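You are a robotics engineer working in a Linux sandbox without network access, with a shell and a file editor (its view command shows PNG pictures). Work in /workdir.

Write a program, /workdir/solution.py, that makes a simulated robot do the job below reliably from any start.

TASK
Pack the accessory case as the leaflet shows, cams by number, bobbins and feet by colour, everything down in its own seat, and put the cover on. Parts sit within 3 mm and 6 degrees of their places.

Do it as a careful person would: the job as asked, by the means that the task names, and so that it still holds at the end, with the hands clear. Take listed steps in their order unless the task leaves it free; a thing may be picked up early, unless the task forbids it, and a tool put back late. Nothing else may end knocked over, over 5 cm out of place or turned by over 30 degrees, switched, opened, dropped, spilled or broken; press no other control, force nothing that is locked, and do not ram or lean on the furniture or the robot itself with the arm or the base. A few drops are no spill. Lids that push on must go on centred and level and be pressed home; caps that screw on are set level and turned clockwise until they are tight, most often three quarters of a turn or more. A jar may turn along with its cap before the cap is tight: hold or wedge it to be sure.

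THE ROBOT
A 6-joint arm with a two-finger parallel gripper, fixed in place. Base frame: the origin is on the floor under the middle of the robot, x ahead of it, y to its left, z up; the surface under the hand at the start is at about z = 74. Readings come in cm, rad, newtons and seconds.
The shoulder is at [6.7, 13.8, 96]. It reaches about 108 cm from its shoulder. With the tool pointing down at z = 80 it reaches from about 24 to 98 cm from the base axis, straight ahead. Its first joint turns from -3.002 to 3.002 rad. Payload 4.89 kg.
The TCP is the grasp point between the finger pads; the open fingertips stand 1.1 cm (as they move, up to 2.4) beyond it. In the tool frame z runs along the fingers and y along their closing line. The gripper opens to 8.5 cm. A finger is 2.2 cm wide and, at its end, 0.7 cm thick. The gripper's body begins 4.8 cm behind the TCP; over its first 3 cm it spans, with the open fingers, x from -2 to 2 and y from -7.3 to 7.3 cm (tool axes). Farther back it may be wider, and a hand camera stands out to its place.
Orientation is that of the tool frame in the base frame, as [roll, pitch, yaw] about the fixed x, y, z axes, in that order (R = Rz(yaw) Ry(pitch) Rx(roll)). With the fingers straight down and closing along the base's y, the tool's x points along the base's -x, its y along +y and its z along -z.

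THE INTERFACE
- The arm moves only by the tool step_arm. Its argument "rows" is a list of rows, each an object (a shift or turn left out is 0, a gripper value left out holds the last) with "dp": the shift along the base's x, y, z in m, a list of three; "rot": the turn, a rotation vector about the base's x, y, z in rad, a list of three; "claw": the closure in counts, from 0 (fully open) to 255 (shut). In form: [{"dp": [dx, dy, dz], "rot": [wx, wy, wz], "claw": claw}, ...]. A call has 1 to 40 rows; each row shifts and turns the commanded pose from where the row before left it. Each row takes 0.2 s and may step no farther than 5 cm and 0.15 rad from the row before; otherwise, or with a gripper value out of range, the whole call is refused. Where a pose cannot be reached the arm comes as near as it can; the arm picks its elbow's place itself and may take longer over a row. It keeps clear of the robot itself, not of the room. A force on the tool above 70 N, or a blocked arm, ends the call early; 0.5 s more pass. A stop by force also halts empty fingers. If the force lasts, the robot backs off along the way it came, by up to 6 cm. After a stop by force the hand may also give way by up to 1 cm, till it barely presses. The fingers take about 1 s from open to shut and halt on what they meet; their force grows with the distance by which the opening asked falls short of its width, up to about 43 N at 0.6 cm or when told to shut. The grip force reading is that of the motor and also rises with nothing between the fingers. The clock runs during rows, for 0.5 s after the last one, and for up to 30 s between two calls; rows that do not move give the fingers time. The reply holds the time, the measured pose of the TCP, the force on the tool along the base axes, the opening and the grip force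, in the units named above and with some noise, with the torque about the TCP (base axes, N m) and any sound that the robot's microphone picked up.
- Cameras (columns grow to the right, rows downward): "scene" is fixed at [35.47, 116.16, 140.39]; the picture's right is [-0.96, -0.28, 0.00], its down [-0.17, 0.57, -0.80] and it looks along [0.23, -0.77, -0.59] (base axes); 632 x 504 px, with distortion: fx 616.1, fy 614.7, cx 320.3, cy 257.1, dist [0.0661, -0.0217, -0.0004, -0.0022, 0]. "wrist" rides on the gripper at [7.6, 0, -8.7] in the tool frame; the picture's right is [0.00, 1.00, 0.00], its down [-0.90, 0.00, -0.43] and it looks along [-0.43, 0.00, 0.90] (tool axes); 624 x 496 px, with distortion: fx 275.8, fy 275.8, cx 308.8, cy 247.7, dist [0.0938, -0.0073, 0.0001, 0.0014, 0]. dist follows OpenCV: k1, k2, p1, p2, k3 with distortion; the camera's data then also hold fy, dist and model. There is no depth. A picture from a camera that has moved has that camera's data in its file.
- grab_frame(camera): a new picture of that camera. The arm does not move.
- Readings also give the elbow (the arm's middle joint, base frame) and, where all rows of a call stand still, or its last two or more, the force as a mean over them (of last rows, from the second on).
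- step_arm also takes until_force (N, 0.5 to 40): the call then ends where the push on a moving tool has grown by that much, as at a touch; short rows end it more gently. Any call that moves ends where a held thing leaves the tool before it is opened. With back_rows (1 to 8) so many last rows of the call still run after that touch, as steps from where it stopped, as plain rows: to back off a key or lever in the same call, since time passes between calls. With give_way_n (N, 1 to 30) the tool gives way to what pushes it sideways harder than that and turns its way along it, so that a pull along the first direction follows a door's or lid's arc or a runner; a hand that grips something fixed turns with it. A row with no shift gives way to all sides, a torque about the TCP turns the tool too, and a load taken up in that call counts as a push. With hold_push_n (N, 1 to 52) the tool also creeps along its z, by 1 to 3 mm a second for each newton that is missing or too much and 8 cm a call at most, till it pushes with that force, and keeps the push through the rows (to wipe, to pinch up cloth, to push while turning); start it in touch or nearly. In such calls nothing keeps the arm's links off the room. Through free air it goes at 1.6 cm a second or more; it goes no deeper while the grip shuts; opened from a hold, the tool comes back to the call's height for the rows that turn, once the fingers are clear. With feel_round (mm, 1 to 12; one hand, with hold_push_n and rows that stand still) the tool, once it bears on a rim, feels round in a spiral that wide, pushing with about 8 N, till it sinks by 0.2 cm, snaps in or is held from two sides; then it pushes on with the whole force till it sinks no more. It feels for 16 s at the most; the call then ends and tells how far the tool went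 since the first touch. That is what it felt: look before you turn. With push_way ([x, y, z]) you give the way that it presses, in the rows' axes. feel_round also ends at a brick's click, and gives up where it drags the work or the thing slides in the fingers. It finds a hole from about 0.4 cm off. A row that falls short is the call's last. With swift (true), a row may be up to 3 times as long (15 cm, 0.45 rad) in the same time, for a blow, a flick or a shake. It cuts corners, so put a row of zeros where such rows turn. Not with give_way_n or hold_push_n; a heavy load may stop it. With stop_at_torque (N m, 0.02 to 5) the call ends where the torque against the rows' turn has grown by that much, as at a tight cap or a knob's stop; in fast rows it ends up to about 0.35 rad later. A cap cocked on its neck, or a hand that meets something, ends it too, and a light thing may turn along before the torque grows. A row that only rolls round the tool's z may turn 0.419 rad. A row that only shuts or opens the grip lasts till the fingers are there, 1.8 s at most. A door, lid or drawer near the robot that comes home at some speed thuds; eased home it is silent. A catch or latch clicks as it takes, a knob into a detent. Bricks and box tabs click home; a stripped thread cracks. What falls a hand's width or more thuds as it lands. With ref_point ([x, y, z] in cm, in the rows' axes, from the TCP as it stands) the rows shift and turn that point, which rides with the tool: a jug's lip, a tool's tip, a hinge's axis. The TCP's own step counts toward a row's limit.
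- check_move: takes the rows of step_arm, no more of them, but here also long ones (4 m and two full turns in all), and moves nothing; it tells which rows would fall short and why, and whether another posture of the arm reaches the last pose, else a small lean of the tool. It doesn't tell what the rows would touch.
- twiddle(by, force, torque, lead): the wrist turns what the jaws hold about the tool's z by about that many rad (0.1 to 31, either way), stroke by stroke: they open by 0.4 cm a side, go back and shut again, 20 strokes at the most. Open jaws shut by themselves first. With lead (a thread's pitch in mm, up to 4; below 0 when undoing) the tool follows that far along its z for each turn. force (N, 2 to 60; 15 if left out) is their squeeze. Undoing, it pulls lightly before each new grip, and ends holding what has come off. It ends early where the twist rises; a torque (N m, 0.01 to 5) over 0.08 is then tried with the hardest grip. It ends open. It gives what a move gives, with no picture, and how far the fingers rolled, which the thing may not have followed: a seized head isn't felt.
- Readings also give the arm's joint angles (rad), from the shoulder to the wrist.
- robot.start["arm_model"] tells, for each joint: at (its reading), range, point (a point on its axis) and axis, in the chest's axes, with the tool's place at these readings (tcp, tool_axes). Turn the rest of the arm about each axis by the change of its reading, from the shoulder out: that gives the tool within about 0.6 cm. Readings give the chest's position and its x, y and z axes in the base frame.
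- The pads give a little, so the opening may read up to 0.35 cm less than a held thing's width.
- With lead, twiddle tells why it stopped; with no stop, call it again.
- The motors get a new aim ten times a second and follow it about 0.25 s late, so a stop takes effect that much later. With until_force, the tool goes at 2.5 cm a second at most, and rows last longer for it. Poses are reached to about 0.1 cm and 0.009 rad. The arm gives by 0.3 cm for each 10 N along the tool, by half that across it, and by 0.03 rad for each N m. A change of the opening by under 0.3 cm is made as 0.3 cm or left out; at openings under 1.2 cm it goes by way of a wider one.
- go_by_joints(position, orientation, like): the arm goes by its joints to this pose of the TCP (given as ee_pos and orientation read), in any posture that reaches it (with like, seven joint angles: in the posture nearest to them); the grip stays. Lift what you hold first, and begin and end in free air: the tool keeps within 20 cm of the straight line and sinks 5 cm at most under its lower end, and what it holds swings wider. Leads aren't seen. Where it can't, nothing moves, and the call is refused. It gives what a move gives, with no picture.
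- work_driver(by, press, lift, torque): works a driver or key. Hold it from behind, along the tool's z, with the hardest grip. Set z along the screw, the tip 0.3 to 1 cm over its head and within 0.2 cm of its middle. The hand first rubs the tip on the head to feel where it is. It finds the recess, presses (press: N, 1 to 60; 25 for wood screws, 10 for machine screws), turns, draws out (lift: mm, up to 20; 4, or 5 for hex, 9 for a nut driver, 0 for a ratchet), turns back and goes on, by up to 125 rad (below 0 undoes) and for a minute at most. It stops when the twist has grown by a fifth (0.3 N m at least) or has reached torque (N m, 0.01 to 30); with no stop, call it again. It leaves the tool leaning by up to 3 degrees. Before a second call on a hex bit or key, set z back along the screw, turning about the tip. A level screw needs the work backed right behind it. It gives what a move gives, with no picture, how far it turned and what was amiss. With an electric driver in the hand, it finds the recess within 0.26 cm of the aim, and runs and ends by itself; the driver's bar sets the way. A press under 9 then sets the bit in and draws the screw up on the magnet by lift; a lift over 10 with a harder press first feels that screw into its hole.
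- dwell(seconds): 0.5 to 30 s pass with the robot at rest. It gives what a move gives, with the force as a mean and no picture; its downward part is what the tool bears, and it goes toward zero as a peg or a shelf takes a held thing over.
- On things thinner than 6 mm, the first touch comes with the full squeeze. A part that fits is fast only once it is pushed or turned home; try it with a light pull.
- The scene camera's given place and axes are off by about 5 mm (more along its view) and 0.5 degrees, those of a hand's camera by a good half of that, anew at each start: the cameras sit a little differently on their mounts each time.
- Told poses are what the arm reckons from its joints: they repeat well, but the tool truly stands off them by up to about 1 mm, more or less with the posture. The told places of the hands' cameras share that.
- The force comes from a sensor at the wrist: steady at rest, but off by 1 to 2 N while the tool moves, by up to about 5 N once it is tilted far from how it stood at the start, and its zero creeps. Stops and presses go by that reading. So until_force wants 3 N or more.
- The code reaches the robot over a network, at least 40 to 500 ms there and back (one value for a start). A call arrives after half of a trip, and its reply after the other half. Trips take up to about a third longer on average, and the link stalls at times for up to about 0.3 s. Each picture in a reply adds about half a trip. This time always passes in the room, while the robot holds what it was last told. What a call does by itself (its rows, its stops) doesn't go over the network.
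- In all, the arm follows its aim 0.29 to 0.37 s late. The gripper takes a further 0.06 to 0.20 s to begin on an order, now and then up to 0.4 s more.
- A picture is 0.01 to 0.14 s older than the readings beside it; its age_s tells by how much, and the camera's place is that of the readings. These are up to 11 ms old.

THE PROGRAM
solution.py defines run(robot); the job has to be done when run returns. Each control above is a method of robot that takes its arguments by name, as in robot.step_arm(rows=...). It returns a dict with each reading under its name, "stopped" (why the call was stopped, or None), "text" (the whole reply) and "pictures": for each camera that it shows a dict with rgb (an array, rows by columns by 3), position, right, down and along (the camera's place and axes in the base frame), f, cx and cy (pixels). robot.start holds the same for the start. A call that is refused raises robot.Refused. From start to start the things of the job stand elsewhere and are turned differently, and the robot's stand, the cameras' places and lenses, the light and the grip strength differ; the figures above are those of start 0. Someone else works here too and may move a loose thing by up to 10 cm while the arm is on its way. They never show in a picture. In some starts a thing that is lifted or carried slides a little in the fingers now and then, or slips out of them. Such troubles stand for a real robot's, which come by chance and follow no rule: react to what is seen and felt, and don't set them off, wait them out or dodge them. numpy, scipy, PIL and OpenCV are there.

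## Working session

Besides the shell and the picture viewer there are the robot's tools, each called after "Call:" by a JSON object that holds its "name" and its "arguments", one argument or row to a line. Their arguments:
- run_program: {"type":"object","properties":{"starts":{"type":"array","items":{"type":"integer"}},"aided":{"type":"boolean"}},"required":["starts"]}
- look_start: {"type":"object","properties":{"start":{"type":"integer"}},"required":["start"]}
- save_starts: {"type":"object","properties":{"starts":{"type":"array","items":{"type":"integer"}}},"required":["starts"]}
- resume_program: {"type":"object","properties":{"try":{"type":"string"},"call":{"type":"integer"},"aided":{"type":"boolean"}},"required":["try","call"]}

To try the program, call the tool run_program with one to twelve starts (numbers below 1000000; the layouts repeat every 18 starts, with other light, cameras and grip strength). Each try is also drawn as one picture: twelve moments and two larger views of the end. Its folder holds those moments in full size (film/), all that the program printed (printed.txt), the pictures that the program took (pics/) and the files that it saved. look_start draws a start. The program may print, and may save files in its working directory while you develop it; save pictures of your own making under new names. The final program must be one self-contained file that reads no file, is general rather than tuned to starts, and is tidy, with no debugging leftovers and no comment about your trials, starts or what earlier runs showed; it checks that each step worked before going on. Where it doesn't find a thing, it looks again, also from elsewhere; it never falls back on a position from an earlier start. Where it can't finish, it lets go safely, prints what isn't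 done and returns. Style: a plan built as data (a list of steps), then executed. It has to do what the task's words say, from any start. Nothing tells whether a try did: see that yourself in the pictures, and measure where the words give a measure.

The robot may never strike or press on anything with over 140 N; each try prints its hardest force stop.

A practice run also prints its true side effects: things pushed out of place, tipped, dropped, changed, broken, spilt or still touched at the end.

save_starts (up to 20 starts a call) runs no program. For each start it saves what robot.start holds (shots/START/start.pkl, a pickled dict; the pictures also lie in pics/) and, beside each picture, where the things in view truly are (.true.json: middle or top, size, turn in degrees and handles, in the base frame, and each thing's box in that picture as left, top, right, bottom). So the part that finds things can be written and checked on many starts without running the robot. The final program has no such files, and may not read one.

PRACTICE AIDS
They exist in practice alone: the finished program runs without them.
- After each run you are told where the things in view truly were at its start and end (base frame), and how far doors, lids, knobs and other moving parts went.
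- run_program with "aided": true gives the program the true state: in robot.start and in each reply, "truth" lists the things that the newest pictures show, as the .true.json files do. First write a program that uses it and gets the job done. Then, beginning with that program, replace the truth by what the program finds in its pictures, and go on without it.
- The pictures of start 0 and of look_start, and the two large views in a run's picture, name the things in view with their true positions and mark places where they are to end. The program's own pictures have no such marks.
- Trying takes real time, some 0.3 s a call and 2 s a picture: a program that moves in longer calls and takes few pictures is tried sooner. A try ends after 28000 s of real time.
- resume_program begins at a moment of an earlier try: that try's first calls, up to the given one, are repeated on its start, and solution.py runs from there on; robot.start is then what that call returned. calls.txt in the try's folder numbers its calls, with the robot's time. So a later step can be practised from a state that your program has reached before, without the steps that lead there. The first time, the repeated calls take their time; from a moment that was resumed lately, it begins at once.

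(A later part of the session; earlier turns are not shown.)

```bash
cd /workdir && cat src/p9_packer.py tail_z.py src/tail_z.py 2>/dev/null; cat mk
```

```text
# ------------------------------------------------------------------------------------- the packer

def gripped(kind, tool, T, hold):
    """The pose that a thing at T takes when the pads have centred it and turned its faces to theirs."""
    relative = inv(tool) @ T
    middle = carry(relative, kind.shape.middle)
    middle[1] = carry(hold, kind.shape.middle)[1]
    R = turn(Y * rotvec(relative[:3, :3] @ hold[:3, :3].T)[1]) @ hold[:3, :3]
    return tool @ pose(middle - R @ kind.shape.middle, R)


class Packer(Scout):
    """Does the steps of the plan. cover_place is where the cover stood, in the board's frame."""

    TRIES = 7
    OFFSETS = 0.11 * np.array([0 * X, 0 * X, X, -X, Y, -Y, 2 * X, -2 * X])
    PRESS = 22

    def __init__(self, robot):
        super().__init__(robot)
        self.planner = Planner(self.world)
        self.home, self.cover_place = self.arm.aim, None

    def rise(self):
        self.arm.move(self.world.hover(self.arm.aim, self.arm.gap, self.load), 1.5)

    def holds(self, grip):
        return self.arm.gap > max(0, grip.width - grip.squeeze) + 0.15

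    def pick(self, kind, transfer):
        """Take a thing; a picture before and after the fingers close tells that it is there and how it is held."""
        T, grip = self.world.pose(kind.name), transfer.grip
        self.arm.fingers(transfer.opening)
        self.travel(self.world.hover(T @ transfer.approach, transfer.opening))
        view = self.look()
        self.watch_cover(view)
        seen, share = self.finder.track(kind, [view], T)
        apart, angle = kind.difference(seen, T)
        if share < Finder.SEEN or apart > 0.6 or angle > 0.25:
            raise Trouble("it is not where it was")
        self.world.put(kind.name, kind.shape, seen)
        tool = seen @ transfer.approach
        self.arm.move(shifted(tool, Z * (self.arm.aim - tool)[2, 3]))
        self.arm.feel(tool, 6)
        if self.arm.tool[2, 3] - tool[2, 3] > 0.3:
            self.planner.failed[kind.name].append(transfer.approach)
            raise Trouble("the hand met something on its way down")
        self.arm.fingers(grip.width - grip.squeeze)
        view = self.look()
        expected = gripped(kind, view.tool, tool @ transfer.hold, transfer.hold)
        held, share = self.finder.track(kind, [view], expected, (4, 3, 2, 1.5), FIXED)
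        if share < Finder.LIKELY or not self.holds(grip) or abs(self.arm.gap - grip.width + 0.15) > 0.4:
            self.planner.failed[kind.name].append(transfer.approach)
            self.arm.fingers(transfer.opening)
            raise Trouble("the fingers did not get it")
        self.load = (kind.shape, inv(view.tool) @ held)
        self.world.drop(kind.name)
        self.arm.feel(shifted(self.arm.aim, Z * 1.0), 12)
        if kind.stand and abs(seen[2, 3] - self.world.pose("board")[2, 3] - kind.stand) < 0.1 and seen[2, 2] > 0.99:
            self.world.put(f"{kind.name}'s stand", STAND, seen)

    def follow_load(self, kind, grip, view):
        """Check in a picture that the thing is still held, and note how it has slid. Returns whether it has."""
        hold = self.load[1]
        pivot, down = carry(hold, grip.point), -view.tool[2, :3]

        def slid(x):
            return pose(pivot + x[0] * X + x[1] * Y + x[2] * down, turn(x[3:])) @ shifted(hold, -pivot)

        sighting = Sighting(view, kind.shape, lambda x: (view.camera, view.tool @ slid(x)))
        big = kind.name == "cover"
        spread = [0.3, 0.2, 0.4, 0.02, 0.15, 0.02] if big else [0.03, 0.03, 0.5, FIXED, 0.2, FIXED]
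        _, still, _ = fit_edges([sighting], [0.03, 0.03] + [FIXED] * 4, (2, 1.5))
        fits = [fit_edges([sighting], spread, (8, 6) * big + (4, 3, 2, 1.5), (0, 0, drop, 0, tilt, 0))
                for drop in (0, 0.3, 0.6, 0.9) for tilt in (0, 0.15, -0.15)]
        x, share, _ = max(fits, key=lambda fit: fit[1] - 0.05 * norm(fit[0]))
        if share < Finder.SEEN or not self.holds(grip):
            raise Trouble("it has slipped in the fingers")
        has_slid = share > still + 0.06 and (x[2] > 0.1 or abs(x[4]) > 0.075)
        if has_slid or big:
            self.load = (kind.shape, slid(x))
        return has_slid

    def lower(self, kind, tool):
        """Lower the held thing by touch till the tool has this pose. Returns how far above that it stopped."""
        above = shifted(tool, Z * (kind.entry + 0.35))
        self.arm.move(shifted(tool, Z * max(kind.entry + 0.35, (self.arm.aim - tool)[2, 3])))
        if not self.arm.feel(above, 6):
            self.arm.settle(above)
            self.arm.feel(shifted(self.arm.aim, -Z * (kind.entry + 0.6)), 7, 0.15)
        return self.arm.tool[2, 3] - tool[2, 3]

    def release(self, kind, grip, T):
        """Let go of the thing, which should now be at T, and take the hand off it."""
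        self.arm.fingers(max(grip.width, self.arm.gap) + Planner.RELEASE)
        self.load = None
        self.world.put(kind.name, kind.shape, T)
        self.doubt(kind)
        self.arm.feel(shifted(self.arm.aim, Z * 1.5), 12)
        self.rise()

    def insert(self, kind, transfer):
        """Put the held part into its seat; where it comes to stand on the rim, lift it and aim anew."""
        has_slid = False
        for offset in self.OFFSETS:
            view = self.look()
            has_slid |= self.follow_load(kind, transfer.grip, view)
            self.follow_tray([view])
            goal = self.world.pose("tray") @ transfer.goal
            tool = goal @ inv(self.load[1])
            if norm((tool - self.arm.aim)[:2, 3]) > 1.5:
                self.travel(self.world.hover(tool, self.arm.gap, self.load))
                continue
            short = self.lower(kind, shifted(tool, tool[:3, :3] @ offset * (1, 1, 0)))
            if short < np.clip(kind.entry - 0.5, 0.2, 1.0):
                break
            self.arm.move(shifted(self.arm.aim, Z * max(0.5, kind.entry + 0.7 - short)), 0.4)
        else:
            self.planner.failed[kind.name].append(transfer.approach)
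            raise Trouble("it does not go into its seat")
        self.release(kind, transfer.grip, goal)
        view = self.look()
        self.watch_cover(view)
        self.follow_tray([view])
        if short < 0.13 and not has_slid:
            self.confirm(kind, [view])

    def cap(self, kind, transfer):
        """Put the held cover on and press it home. It hides the tray, which is therefore looked at from beside it."""
        for offset in self.OFFSETS:
            tray = self.world.pose("tray")
            tool = tray @ transfer.goal @ inv(self.load[1])
            if not offset.any():
                self.travel(self.world.hover(shifted(tool, -20 * tray[:3, 1]), self.arm.gap, self.load))
                self.follow_tray([self.look()], unless_within=0.3)
                tool = self.world.pose("tray") @ transfer.goal @ inv(self.load[1])
                self.travel(self.world.hover(tool, self.arm.gap, self.load))
            self.follow_load(kind, transfer.grip, self.look())
            goal = self.world.pose("tray") @ transfer.goal
            tool = shifted(goal @ inv(self.load[1]), goal[:3, :3] @ offset)
            short = self.lower(kind, tool)
            if short < 0.35:
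                self.arm.feel(shifted(self.arm.aim, -Z * 1.3), self.PRESS, 0.12)
                return self.release(kind, transfer.grip, goal)
            self.arm.move(shifted(self.arm.aim, Z * max(0.5, kind.entry + 0.7 - short)), 0.4)
        raise Trouble("it does not go onto the tray")

    def set_down(self, kind, grip, goal):
        """Lower the held thing by touch to a pose on the board."""
        self.travel(self.world.hover(goal @ inv(self.load[1]), self.arm.gap, self.load))
        self.arm.feel(shifted(goal @ inv(self.load[1]), -Z * 0.4), 4)
        self.release(kind, grip, goal)

    def recover(self, kind, grip):
        """After a trouble: set down what is still held, take the hand up, and doubt where the thing is."""
        self.doubt(kind)
        if self.load is not None:
            board = self.world.pose("board")
            self.doubts[kind.name] = np.r_[self.arm.tool[:2, 3], board[2, 3] + 1]
            self.arm.call([{}])
            T = inv(board) @ self.arm.aim @ self.load[1]
            T = shifted(T, -carry(T, kind.shape.middle) * (1, 1, 0) - Z * carry(T, kind.shape.vertices)[:, 2].min())
            goals = [self.cover_place] if kind.name == "cover" else [shifted(T, spot) for spot in self.free_spots(kind)]
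            for goal in goals:
                if self.load is not None and self.holds(grip):
                    with contextlib.suppress(Trouble):
                        self.set_down(kind, grip, board @ goal)
            if self.load is not None and self.holds(grip):
                self.arm.feel(shifted(self.arm.aim, Z * (board[2, 3] - BOARD_HEIGHT - self.arm.aim[2, 3])), 4)
                self.release(kind, grip, self.arm.tool @ self.load[1])
            self.load = None
        self.rise()

    def bring(self, kind, goals):
        """Take a thing to the first of the goals that a grip allows."""
        transfer = self.planner.plan(kind, list(goals))
        try:
            self.pick(kind, transfer)
            goal = self.world.pose(transfer.onto) @ transfer.goal
            if transfer.onto == "board":
                self.set_down(kind, transfer.grip, goal)
            elif kind.name == "cover":
                self.cap(kind, transfer)
            else:
                self.travel(self.world.hover(goal @ inv(self.load[1]), self.arm.gap, self.load))
                self.insert(kind, transfer)
        except Trouble as trouble:
            print(f"{kind.name}: {trouble}")
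            self.recover(kind, transfer.grip)
        self.seek(kind)

    def pack(self, name):
        """Bring one part to its seat, in as many goes as it takes."""
        kind = KINDS[name]
        self.seek(kind)
        for _ in range(self.TRIES):
            if not self.in_seat(kind):
                self.seek(KINDS["cover"])
                self.bring(kind, self.planner.goals(kind, self.free_spots(kind)))
        if not self.in_seat(kind):
            raise Trouble("it would not go to its seat")

    def check_parts(self):
        """Look at the packed tray from three sides, and pack anew what is not down in its seat."""
        for rounds_left in (2, 1, 0):
            views = self.look_at_tray(22, [(0.6, 0.5), (2.5, 0.5), (1.57, 0.1)])
            self.follow_tray(views)
            missing = [name for name in PARTS if not self.confirm(KINDS[name], views)]
            if not missing:
                return
            for name in missing * (rounds_left > 0):
                with contextlib.suppress(Trouble):
                    self.pack(name)
        raise Trouble("not in its seat: " + ", ".join(missing))

    def close(self):
        """Put the cover on; after a failed go, put it aside and check the parts again."""
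        cover = KINDS["cover"]
        self.seek(cover)
        self.cover_place = inv(self.world.pose("board")) @ self.world.pose("cover")
        for _ in range(self.TRIES):
            if self.world.over_tray(self.world.pose("cover")[:3, 3], 6):
                self.bring(cover, [(self.cover_place, "board", 0.6, [0])])
                if not self.world.over_tray(self.world.pose("cover")[:3, 3], 6):
                    self.check_parts()
            else:
                self.bring(cover, [(cover.seat, "tray", 0.6, [0])])
            if self.in_seat(cover):
                return
        raise Trouble("it would not go on")

    def withdraw(self):
        """Take the hand back up to where it began."""
        self.travel(self.home)


# --------------------------------------------------------------------------------------- the plan

@dataclass
class Step:
    """needs: the title of an earlier step that must have worked."""
    title: str
    action: callable
    arguments: tuple = ()
    needs: str = None


PLAN = [
    Step("find the case", Packer.find_case),
    Step("find the parts", Packer.find_parts, needs="find the case"),
    *[Step(f"pack the {name}", Packer.pack, (name,), needs="find the parts") for name in PARTS],
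    Step("check the parts", Packer.check_parts, needs="find the parts"),
    Step("put the cover on", Packer.close, needs="check the parts"),
    Step("take the hand away", Packer.withdraw, needs="find the case"),
]


def run(robot):
    packer, done = Packer(robot), {None}
    for step in PLAN:
        try:
            if step.needs in done:
                step.action(packer, *step.arguments)
                done.add(step.title)
        except Trouble as trouble:
            print(f"Could not {step.title}: {trouble}")
    left = [name for name, kind in KINDS.items() if not packer.in_seat(kind)]
    print("Not done: " + ", ".join(left) if left else "The case is packed and its cover is on.")
#!/bin/bash
cd /workdir && cat src/p*.py "$@" > solution.py && python -c "import solution" && (python -m pyflakes solution.py 2>/dev/null | head)
```

```bash
cd /workdir && cat tail_log.py tail_a.py tail_b.py ed.py sec dev.py t_plan.py t_find.py truth.py lib.py; ls runs | tail -20; ls runs/017_start6
```

```text
# DEV
import pickle, time, traceback
np.set_printoptions(precision=2, suppress=True, linewidth=200)
LOG, CALLS = [], []
_print, OUT = print, []
def print(*a):
    OUT.append(' '.join(map(str, a)))
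    if OUT[-1][:1] not in ' #': _print(OUT[-1][-900:])
class Spy:
    def __init__(s, robot):
        s.r = robot; s.start = robot.start; s.Refused = robot.Refused; s.n = 0; s.pics = 0; s.t = 0
    def __getattr__(s, name):
        f = getattr(s.r, name)
        def g(**kw):
            r = f(**kw); s.n += 1
            if name == 'grab_frame': s.pics += 1; return r
            s.t = r['time']
            m = ' '.join(map(str, ('      call', s.n, len(kw.get('rows', ())), {k: v for k, v in kw.items() if k != 'rows'}, 't%.0f' % r['time'], np.array(r['ee_pos']), 'F', np.array(r['contact_force']), 'M', np.array(r['wrist_torque']), 'gap', r['finger_gap'], r['gripper_force'], r['stopped'], r.get('sound', ''))))
            CALLS.append(m)
            if r.get('stopped') and 'until_force' not in kw or r.get('sound'): print(m)
            return r
        return g
def trace(cls, name, show):
    f = getattr(cls, name)
    def g(self, *a, **k):
        t = time.process_time(); r = f(self, *a, **k); m = show(self, a, r)
        if m: print('   ', name, m, '[%d %.1fs]' % (SPY.n, time.process_time() - t))
        return r
    setattr(cls, name, g)
def before(cls, name, show):
    f = getattr(cls, name)
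    def g(self, *a, **k):
        print(show(self, a)); return f(self, *a, **k)
    setattr(cls, name, g)
def ps(k, T): return '%s yaw %.1f tilt %.0f' % (carry(T, k.shape.middle), np.degrees(heading(T)), np.degrees(np.arccos(np.clip(T[2, 2], -1, 1))))
_look = Scout.look
def look(self):
    v = _look(self)
    LOG.append(dict(n=SPY.n, tool=v.tool, gap=v.gap, mount=self.mount, load=None if self.load is None else self.load[1], things={k: T for k, (_, T) in self.world.things.items()}, balance=self.finder.balance, doubts=dict(self.doubts)))
    return v
Scout.look = look
for _n in ('pack', 'check_parts', 'close'): before(Packer, _n, lambda s, a, _n=_n: '# %s %s t%.0f [%d]' % (_n, ' '.join(a), SPY.t, SPY.n))
trace(Finder, 'search', lambda s, a, r: '%s %.2f %s %s' % (a[0].name, r[1], '' if r[0] is None else ps(a[0], r[0]), 'anyhow' if len(a) > 3 else ''))
trace(Finder, 'track', lambda s, a, r: '%s %.2f moved %s %.1f' % (a[0].name, r[1], (r[0] - a[2])[:2, 3], np.degrees(rotvec(inv(a[2]) @ r[0])[2])))
trace(Finder, 'gauge', lambda s, a, r: '%s %.2f off %s %s' % (a[0].name, r[1], (inv(s.world.pose('tray')) @ r[0] - a[0].seat)[:3, 3], np.degrees(rotvec(inv(s.world.pose('tray')) @ r[0]))))
trace(Scout, 'confirm', lambda s, a, r: (len(a[1]) == 1 or not r) and a[0].name in s.world.things and s.world.over_tray(s.world.pose(a[0].name)[:3, 3], 0) and '%s %s' % (a[0].name, r))
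trace(Finder, 'shows_through', lambda s, a, r: '%.2f' % r)
trace(Scout, 'inspect', lambda s, a, r: '%s %s %s' % (a[0].name, a[1], r and ps(a[0], s.world.pose(a[0].name))))
trace(Scout, 'find_cover', lambda s, a, r: '%s' % (r and ps(KINDS['cover'], s.world.pose('cover'))))
trace(Planner, 'plan', lambda s, a, r: '%s onto %s open %.2f grip %s lean %.0f/%.0f skew %.0f' % (a[0].name, r.onto, r.opening, carry(r.hold, r.grip.point), *[np.degrees(angle_between((P @ inv(r.hold))[:3, 2], -Z)) for P in (s.world.pose(a[0].name), s.world.pose(r.onto) @ r.goal)], np.degrees(norm(rotvec(r.approach @ r.hold)))))
trace(Arm, 'feel', lambda s, a, r: r and 'stop %.2f short, F %s M %s' % ((s.tool - a[0])[2, 3], np.array(s.reading['contact_force']), np.array(s.reading['wrist_torque'])))
trace(Packer, 'lower', lambda s, a, r: 'short %.2f miss %s F %s' % (r, (s.arm.tool - a[1])[:2, 3], np.array(s.arm.reading['contact_force'])))
trace(Arm, 'fingers', lambda s, a, r: s.reading['gripper_force'] > 5 and 'asked %.2f gap %.2f force %.0f F %s' % (a[0], s.gap, s.reading['gripper_force'], np.array(s.reading['contact_force'])))
_fit, FITS = fit_edges, []
def fit_edges(sightings, spread, reaches, x=None):
    r = _fit(sightings, spread, reaches, x); FITS.append(r); del FITS[:-13]
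    if len(spread) == 12: print('    calibration', r[0], '%.2f' % r[1])
    return r
def _held(s, a, r):
    x, share, n = max(FITS[1:], key=lambda fit: fit[1] - 0.05 * norm(fit[0]))
    return '%s still %.2f free %.2f n%d %s' % ('SLID' if r else '', FITS[0][1], share, n, x.round(3))
trace(Packer, 'follow_load', _held)
_big = fit_big
def fit_big(shape, T, views, others, **k):
    r = _big(shape, T, views, others, **k)
    if shape is TRAY or not k.get('near') or r[2] > 80 and r[1] < .4:
        print('    big', 'tray' if shape is TRAY else 'board' if shape is BOARD else 'cover', '%.2f n%d moved %s %.2f [%d]' % (r[1], r[2], (r[0] - T)[:3, 3], np.degrees(rotvec(inv(T) @ r[0])[2]), SPY.n))
    return r
def spied(robot, job):
    global SPY
    SPY = Spy(robot)
    try: job(SPY)
    except Exception: print(traceback.format_exc())
    finally:
        pickle.dump(LOG, open('log.pkl', 'wb')); print('calls', SPY.n, 'pics', SPY.pics, 'cpu %.0f' % time.process_time())
        open('trace.txt', 'w').write('\n'.join(OUT) + '\n'); open('steps.txt', 'w').write('\n'.join(CALLS) + '\n')
_run = run
def run(robot): spied(robot, _run)
def job(robot):
    p = Packer(robot); p.find_case(); p.find_parts(); p.close(); print('seated', p.in_seat(KINDS['cover']))
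def run(robot): spied(robot, job)
def sub(p,a,b):
    p={'1':'src/p1_geom.py','2':'src/p2_models.py','3':'src/p3_vision.py','4':'src/p4_arm.py','5':'src/p5_world.py','6':'src/p6_finder.py','7':'src/p7_planner.py','8':'src/p8_scout.py','9':'src/p9_packer.py'}.get(str(p),p)
    s=open(p).read(); assert s.count(a)==1,(p,a[:60],s.count(a)); open(p,'w').write(s.replace(a,b))
def cut(p,a,b,new):
    """replace from marker a up to (not including) marker b; b None: to the end"""
    p={'1':'src/p1_geom.py','2':'src/p2_models.py','3':'src/p3_vision.py','4':'src/p4_arm.py','5':'src/p5_world.py','6':'src/p6_finder.py','7':'src/p7_planner.py','8':'src/p8_scout.py','9':'src/p9_packer.py'}.get(str(p),p)
    s=open(p).read(); assert s.count(a)==1,(p,a[:60],s.count(a)); i=s.index(a); j=len(s) if b is None else s.index(b,i+1)
    open(p,'w').write(s[:i]+new+s[j:])
#!/bin/bash
# sec RUN FROM TO : a section of a trace
sed -n "/$2/,/$3/p" runs/$1/trace.txt | grep -v 'big tray 0.[5678].*moved \[ *-\?0\.[0 ]' | grep -v shows_through | cut -c1-${W:-160}
import sys,time,pickle,glob
sys.path.insert(0,'/workdir')
for _f in sorted(glob.glob('/workdir/src/p*.py')): exec(compile(open(_f).read(),_f,'exec'))
import lib,truth
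np.set_printoptions(precision=2,suppress=True,linewidth=170)
def told(c): 
    U,_,Vt=np.linalg.svd(np.c_[c['right'],c['down'],c['along']]); return pose(c['position'],U@Vt)
def grid_of(s):
    g=np.array([t['centre'] for t in truth.things(s%18) if t['name'] in('stitch cam','wound bobbin')]); return (g.min(0)+g.max(0))/2
def show(v,items=(),at=None,size=None,f=3,col=(255,0,255),gain=None):
    im=np.clip(v.rgb*(gain or 150/np.percentile(v.rgb,90)),0,255).astype(np.uint8); im=cv2.resize(im,None,fx=f,fy=f,interpolation=cv2.INTER_CUBIC)
    for shape,T in items:
        _,uv,n=v.edges(shape,T)
        for p in uv: cv2.circle(im,tuple(np.round((p+.5)*f-.5).astype(int)),1 if f>2 else 0,col,-1)
    if size:
        c=(v.pixels(np.array(at))+.5)*f; im=cv2.getRectSubPix(im,(size,size),tuple(map(float,c)))
    return np.ascontiguousarray(im[::-1,::-1])
def logged(path):
    told_mount,log,t0,t1=pickle.load(open(path,'rb'))
    vs=[]
    for e in log:
        v=View(e[0]); v.attach(v.camera@inv(told_mount),e[1],told_mount); v.tag=e[3] if len(e)>3 else None; v.read=e[2]; vs.append(v)
    return told_mount,vs,t0,t1
def fit_dims(build,P,views,T,free_pose,D=None,fit_cam=False,reaches=(3,2,2,1.5,1.5,1.5),arm=0.0,fixed=()):
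    """dims P (dict), pose twist, camera correction, per-view shift"""
    keys=[k for k in P if k not in fixed]; nk=len(keys); nv=len(views)
    x=np.r_[[P[k] for k in keys],np.zeros(12+3*nv)]; x0=x.copy()
    sp=np.r_[np.full(nk,.3),np.where(free_pose,1.,1e-6),np.r_[[.4]*3,[.01]*3] if fit_cam else np.full(6,1e-6),np.full(3*nv,max(arm,1e-6))]
    cams=[v.camera.copy() for v in views]
    def rel(x,i): return inv(pose(x[nk+12+3*i:nk+15+3*i])@cams[i]@twist(x[nk+6:nk+12]))@T@twist(x[nk:nk+6])
    def allpts(shape,eye):
        h=shape.hides; shape.hides=lambda p,e,g:np.zeros(len(p),bool); r=shape.edges(eye); shape.hides=h; return r
    for reach in reaches:
        mk=lambda x:build({**P,**dict(zip(keys,x[:nk]))})
        S=mk(x); Ss=[mk(x+1e-4*np.eye(len(x))[j]) for j in range(nk)]
        J=[];M=[];W=[]
        for i,v in enumerate(views):
            H=rel(x,i); eye=inv(H)[:3,3]; p,t=allpts(S,eye)
            ok=~S.hides(p,eye,-.012)&v.sees(carry(v.camera@H,p))
            uv=v.lens(carry(H,p[ok])); al=v.lens(carry(H,p[ok]+.05*t[ok]))-uv; n=unit(al)[:,::-1]*(1,-1)
            m,c=v.nearest_edges(uv,n,reach); Ji=np.zeros((len(uv),len(x)))
            for j in range(len(x)):
                if j<nk:
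                    q=allpts(Ss[j],eye)[0]
                    if len(q)!=len(p): continue
                    u2=v.lens(carry(H,q[ok]))
                else: u2=v.lens(carry(rel(x+1e-4*np.eye(len(x))[j],i),p[ok]))
                Ji[:,j]=((u2-uv)*n).sum(1)/1e-4
            J.append(Ji);M.append(m);W.append(c)
        J=np.vstack(J);M=np.concatenate(M);W=np.concatenate(W);d=np.zeros(len(x))
        for _ in range(6):
            w=W/(1+((M-J@d)/(.4*reach))**2)**2
            d=np.linalg.solve(J.T*w@J+np.diag(sp**-2),J.T*w@M-(x-x0)/sp**2)
        x=x+d; r=M-J@d
    print('n',len(r),'med',np.median(abs(r)).round(3),'share',(W*np.exp(-(r/1.3)**2)).mean().round(3))
    return {**P,**{k:round(float(a),3) for k,a in zip(keys,x[:nk])}},T@twist(x[nk:nk+6]),x[nk+6:nk+12],x[nk+12:].reshape(-1,3)

def calibrated(path,s):
    M,vs,t0,t1=logged(path); g=grid_of(s)
    T=pose(g+(0,23.5,.6),turn(-Z*np.pi/2))
    x,sh,n=fit_edges([Sighting(v,TRAY,lambda x,v=v:(v.camera@twist(x[6:]),T@twist(x))) for v in vs[6:11]],[1,1,.5,1e-6,1e-6,.1,.4,.4,.4,.01,.01,.01],[8,6,4,3,2,2,1.5])
    T=T@twist(x)
    for v in vs: v.attach(v.tool,v.gap,M@twist(x[6:]))
    return T,vs,t0+t1
GRID={'cam 1':(6.5,0),'cam 2':(0,7),'cam 3':(0,-7),'cam 4':(-6.5,0),'cam 5':(6.5,7),'black bobbin':(-6.5,-7),'pink bobbin':(-6.5,7),'teal bobbin':(6.5,-7),'orange bobbin':(0,0)}
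NAMES={'zigzag foot':'grey foot','roller foot':'brass foot','glide foot':'white foot','race brush':'brush','waxed thread reel':'reel','oiler':'oiler','needle tube':'needle tube','accessory case cover':'cover'}
def true_places(s):
    g=grid_of(s); out={k:dict(centre=g+(*v,0),yaw=-90,tilt=0) for k,v in GRID.items()}
    for t in truth.things(s%18):
        if t['name'] in NAMES: out[NAMES[t['name']]]=t
    return out
def staged(path,s):
    T,vs,tr=calibrated(path,s); g=grid_of(s); off=T[:3,3]-g-(0,23.5,.6)
    w=World(None); w.put('tray',TRAY,T); B=T@pose((0,5.5,-1.6),turn(Z*np.pi/2)); w.put('board',BOARD,B)
    for name,(shape,at) in FURNITURE.items(): w.put(name,shape,B@pose((*at,-1.2)))
    w.put('cover',KINDS['cover'].shape,T@pose((-26.5,7,-1.6)))
    f=Finder(w); f.set_balance(vs[6:11])
    return f,w,vs,off

import json,os
def shape_of(n): return STAND if 'stand' in n else TRAY if n=='tray' else BOARD if n=='board' else FURNITURE[n][0] if n in FURNITURE else KINDS[n].shape
class Run:
    """pictures and world states of a logged run"""
    def __init__(s,name):
        s.dir=[d for d in sorted(glob.glob('/workdir/runs/*')) if os.path.basename(d).startswith(name)][0]
        s.log={e['n']:e for e in pickle.load(open(s.dir+'/log.pkl','rb'))}
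        files=sorted(glob.glob(s.dir+'/pics/*_wrist.png'),key=lambda f:int(os.path.basename(f).split('_')[0]))
        s.files=dict(zip(s.log,files[len(files)-len(s.log):]))
    def view(s,n):
        e=s.log[n]; j=json.load(open(s.files[n][:-3]+'json')); j=j.get('camera',j) if isinstance(j.get('camera'),dict) else j
        j['rgb']=cv2.imread(s.files[n])[:,:,::-1]
        v=View(j); v.attach(e['tool'],e['gap'],e['mount']); return v
    def at(s,n):
        e=s.log[n]; w=World(None)
        for k,T in e['things'].items(): w.put(k,shape_of(k),T)
        f=Finder(w); f.balance=e['balance']
        return s.view(n),w,f,e
def tile(ims,cols=None):
    cols=cols or len(ims); h=max(i.shape[0] for i in ims); w=max(i.shape[1] for i in ims)
    out=np.zeros((h*-(-len(ims)//cols),w*cols,3),np.uint8)
    for k,i in enumerate(ims): out[k//cols*h:k//cols*h+i.shape[0],k%cols*w:k%cols*w+i.shape[1]]=i if i.ndim==3 else i[...,None]
    return out
exec(open('/workdir/dev.py').read())
import sys,types
def world_of(s):
    st=pickle.load(open(f'shots/{s}/start.pkl','rb')); arm=Arm(types.SimpleNamespace(start=st)); w=World(arm)
    g=grid_of(s); T=pose(g+(0,23.5,.6),turn(-Z*np.pi/2)); w.put('tray',TRAY,T)
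    B=T@pose((0,5.5,-1.6),turn(Z*np.pi/2)); w.put('board',BOARD,B)
    for name,(shape,at) in FURNITURE.items(): w.put(name,shape,B@pose((*at,-1.2)))
    tp=true_places(s)
    C=T@pose((-26.5,7,-1.6))
    if s==2: C=pose((65.5,59,75.2))
    w.put('cover',KINDS['cover'].shape,C)
    for n,t in tp.items():
        if n=='cover': continue
        k=KINDS[n]; down=k.downs[0]
        if t['tilt']>45:
            down=k.downs[1] if 'foot' not in n or t['tilt']<95 else k.downs[2]
        P=pose(R=turn(Z*np.radians(t['yaw'])))@next(k.rests([down])); c=np.array(t['centre'])
        w.put(n,k.shape,shifted(P,c-carry(P,k.shape.middle)))
    return w
if __name__=='__main__':
  for s in map(int,sys.argv[1:]):
    w=world_of(s); p=Planner(w); print('layout',s)
    for n,k in KINDS.items():
        for stage in range(4):
            t=time.time()
            try: tr=p.plan(k,list(p.goals(k,[np.array([-9.,-17,0]),np.array([-8.,21,0])])))
            except Trouble as e: print('   ',n,'FAIL',e,'%.1fs'%(time.time()-t)); break
            a=w.pose(n)@tr.approach; goal=w.pose(tr.onto)@tr.goal; b=goal@inv(tr.hold)
            la,lb=[np.degrees(angle_between(x[:3,2],-Z)) for x in (a,b)]
            ra=w.clearance(hand_shape(tr.opening),a); rb=w.clearance(hand_shape(tr.grip.width+.55),b,(n,)); t=time.time()-t
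            if la>1 or lb>1 or ra<.2 or rb<.14 or tr.onto!='tray' or t>2.5:
                print('    %-13s %-5s lean %2.0f/%2.0f room %.2f/%.2f open +%.2f yaw %4.0f/%4.0f'%(n,tr.onto,la,lb,ra,rb,tr.opening-tr.grip.width,np.degrees(heading(a)),np.degrees(heading(b))),carry(tr.hold,tr.grip.point),'%.1fs'%t)
            w.put(n,k.shape,goal)
            if tr.onto=='tray': break
exec(open('/workdir/dev.py').read())
for s in (8,13,1):
    f,w,vs,off=staged(f'runs/009_start{s}/log.pkl',s); tp=true_places(s); print(s)
    for n in ['reel','oiler','needle tube','brush']+list(GRID)+['brass foot','white foot','grey foot']:
        t=time.time(); k=KINDS[n]; P,sc=f.search(k,vs[:11])
        if P is None: print(n,'none'); continue
        c=carry(P,k.shape.middle); W=f.witnesses(k,vs[:11],c); t=time.time()-t
        w.put('x',k.shape,P); P2,s2=f.search(k,vs[:11]); w.drop('x')
        print('  %-14s %.2f (next %.2f) e%.2f f%.2f c%.2f'%(n,sc,s2,f.fit(k,W,P,[.1,.1,FIXED,FIXED,FIXED,.1],(1.5,))[1],f.contrast(k,W,P),f.colour(k,W,P)),'%.2f'%norm(c-off-tp[n]['centre']),'yaw %.0f/%.0f tilt %.0f/%.0f'%(np.degrees(heading(P)),tp[n]['yaw'],np.degrees(np.arccos(P[2,2])),tp[n]['tilt']),'%.1fs'%t)
        if sc>f.LIKELY: w.put(n,k.shape,P)
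import json,glob,numpy as np
def things(s):
    out={}
    for cam in ('scene','wrist'):
        j=json.load(open(f'/workdir/shots/{s}/pics/000_{cam}.true.json'))
        for t in (j if isinstance(j,list) else j.get('things',j)):
            out[(t['name'],tuple(t['centre']))]=t
    return list(out.values())
if __name__=='__main__':
    for s in range(18):
        T=things(s); g=[t['centre'] for t in T if t['name'] in('stitch cam','wound bobbin')]
        g=np.array(g); c=(g.min(0)+g.max(0))/2
        print(s,'grid',c[:2],len(g),' | '.join('%s %.0f,%.0f,%.1f y%d%s'%(t['name'].split()[0][:4]+t['name'].split()[-1][:1],*t['centre'],t['yaw'],' T%d'%t['tilt'] if t['tilt'] else '') for t in T if t['name'] not in('stitch cam','wound bobbin')))
import pickle, numpy as np, cv2, json
def load(p):
    d=pickle.load(open(p,'rb')); return d
def pic(p,cam='wrist'):
    return load(p)['pictures'][cam]
def proj(c,P):
    P=np.asarray(P,float); d=P-c['position']
    x=d@c['right']; y=d@c['down']; z=d@c['along']
    x=x/z;y=y/z; k1,k2,p1,p2,k3=c['dist']; r2=x*x+y*y
    g=1+k1*r2+k2*r2*r2+k3*r2**3
    xd=x*g+2*p1*x*y+p2*(r2+2*x*x); yd=y*g+p1*(r2+2*y*y)+2*p2*x*y
    return np.stack([c['f']*xd+c['cx'],c['fy']*yd+c['cy']],-1)
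def ortho(c,o,u,v,w,h,res):
    U,V=np.meshgrid(np.arange(int(w/res))*res,np.arange(int(h/res))*res)
    P=np.array(o)+U[...,None]*np.array(u)+V[...,None]*np.array(v)
    q=proj(c,P).astype(np.float32)
    return cv2.remap(c['rgb'],q[...,0],q[...,1],cv2.INTER_CUBIC)
def save(n,im): cv2.imwrite(f'/workdir/pics/{n}.png',im[:,:,::-1] if im.ndim==3 else im)
def rays(c,uv):
    uv=np.asarray(uv,float).reshape(-1,1,2)
    K=np.array([[c['f'],0,c['cx']],[0,c['fy'],c['cy']],[0,0,1]])
    n=cv2.undistortPointsIter(uv,K,np.array(c['dist']),None,None,(3,30,1e-9)).reshape(-1,2)
    d=n[:,:1]*c['right']+n[:,1:]*c['down']+c['along']
    return d/np.linalg.norm(d,axis=1,keepdims=True)
def tri(cs,uvs):
    A=np.zeros((3,3));b=np.zeros(3)
    for c,uv in zip(cs,uvs):
        d=rays(c,uv)[0];M=np.eye(3)-np.outer(d,d);A+=M;b+=M@c['position']
    P=np.linalg.solve(A,b)
    return P,max(np.linalg.norm(proj(c,P)-uv) for c,uv in zip(cs,uvs))
009_start8
010_start5
011_start5
012_start5
013_start5
014_start5
015_start2
015_start5
015_start9
016_start12
016_start2
016_start5
017_start1
017_start17
017_start4
017_start6
017_start7
017_start8
018_start6
019_start6
calls.txt
film
film.png
log.pkl
pics
printed.txt
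solution.py
steps.txt
trace.txt
```

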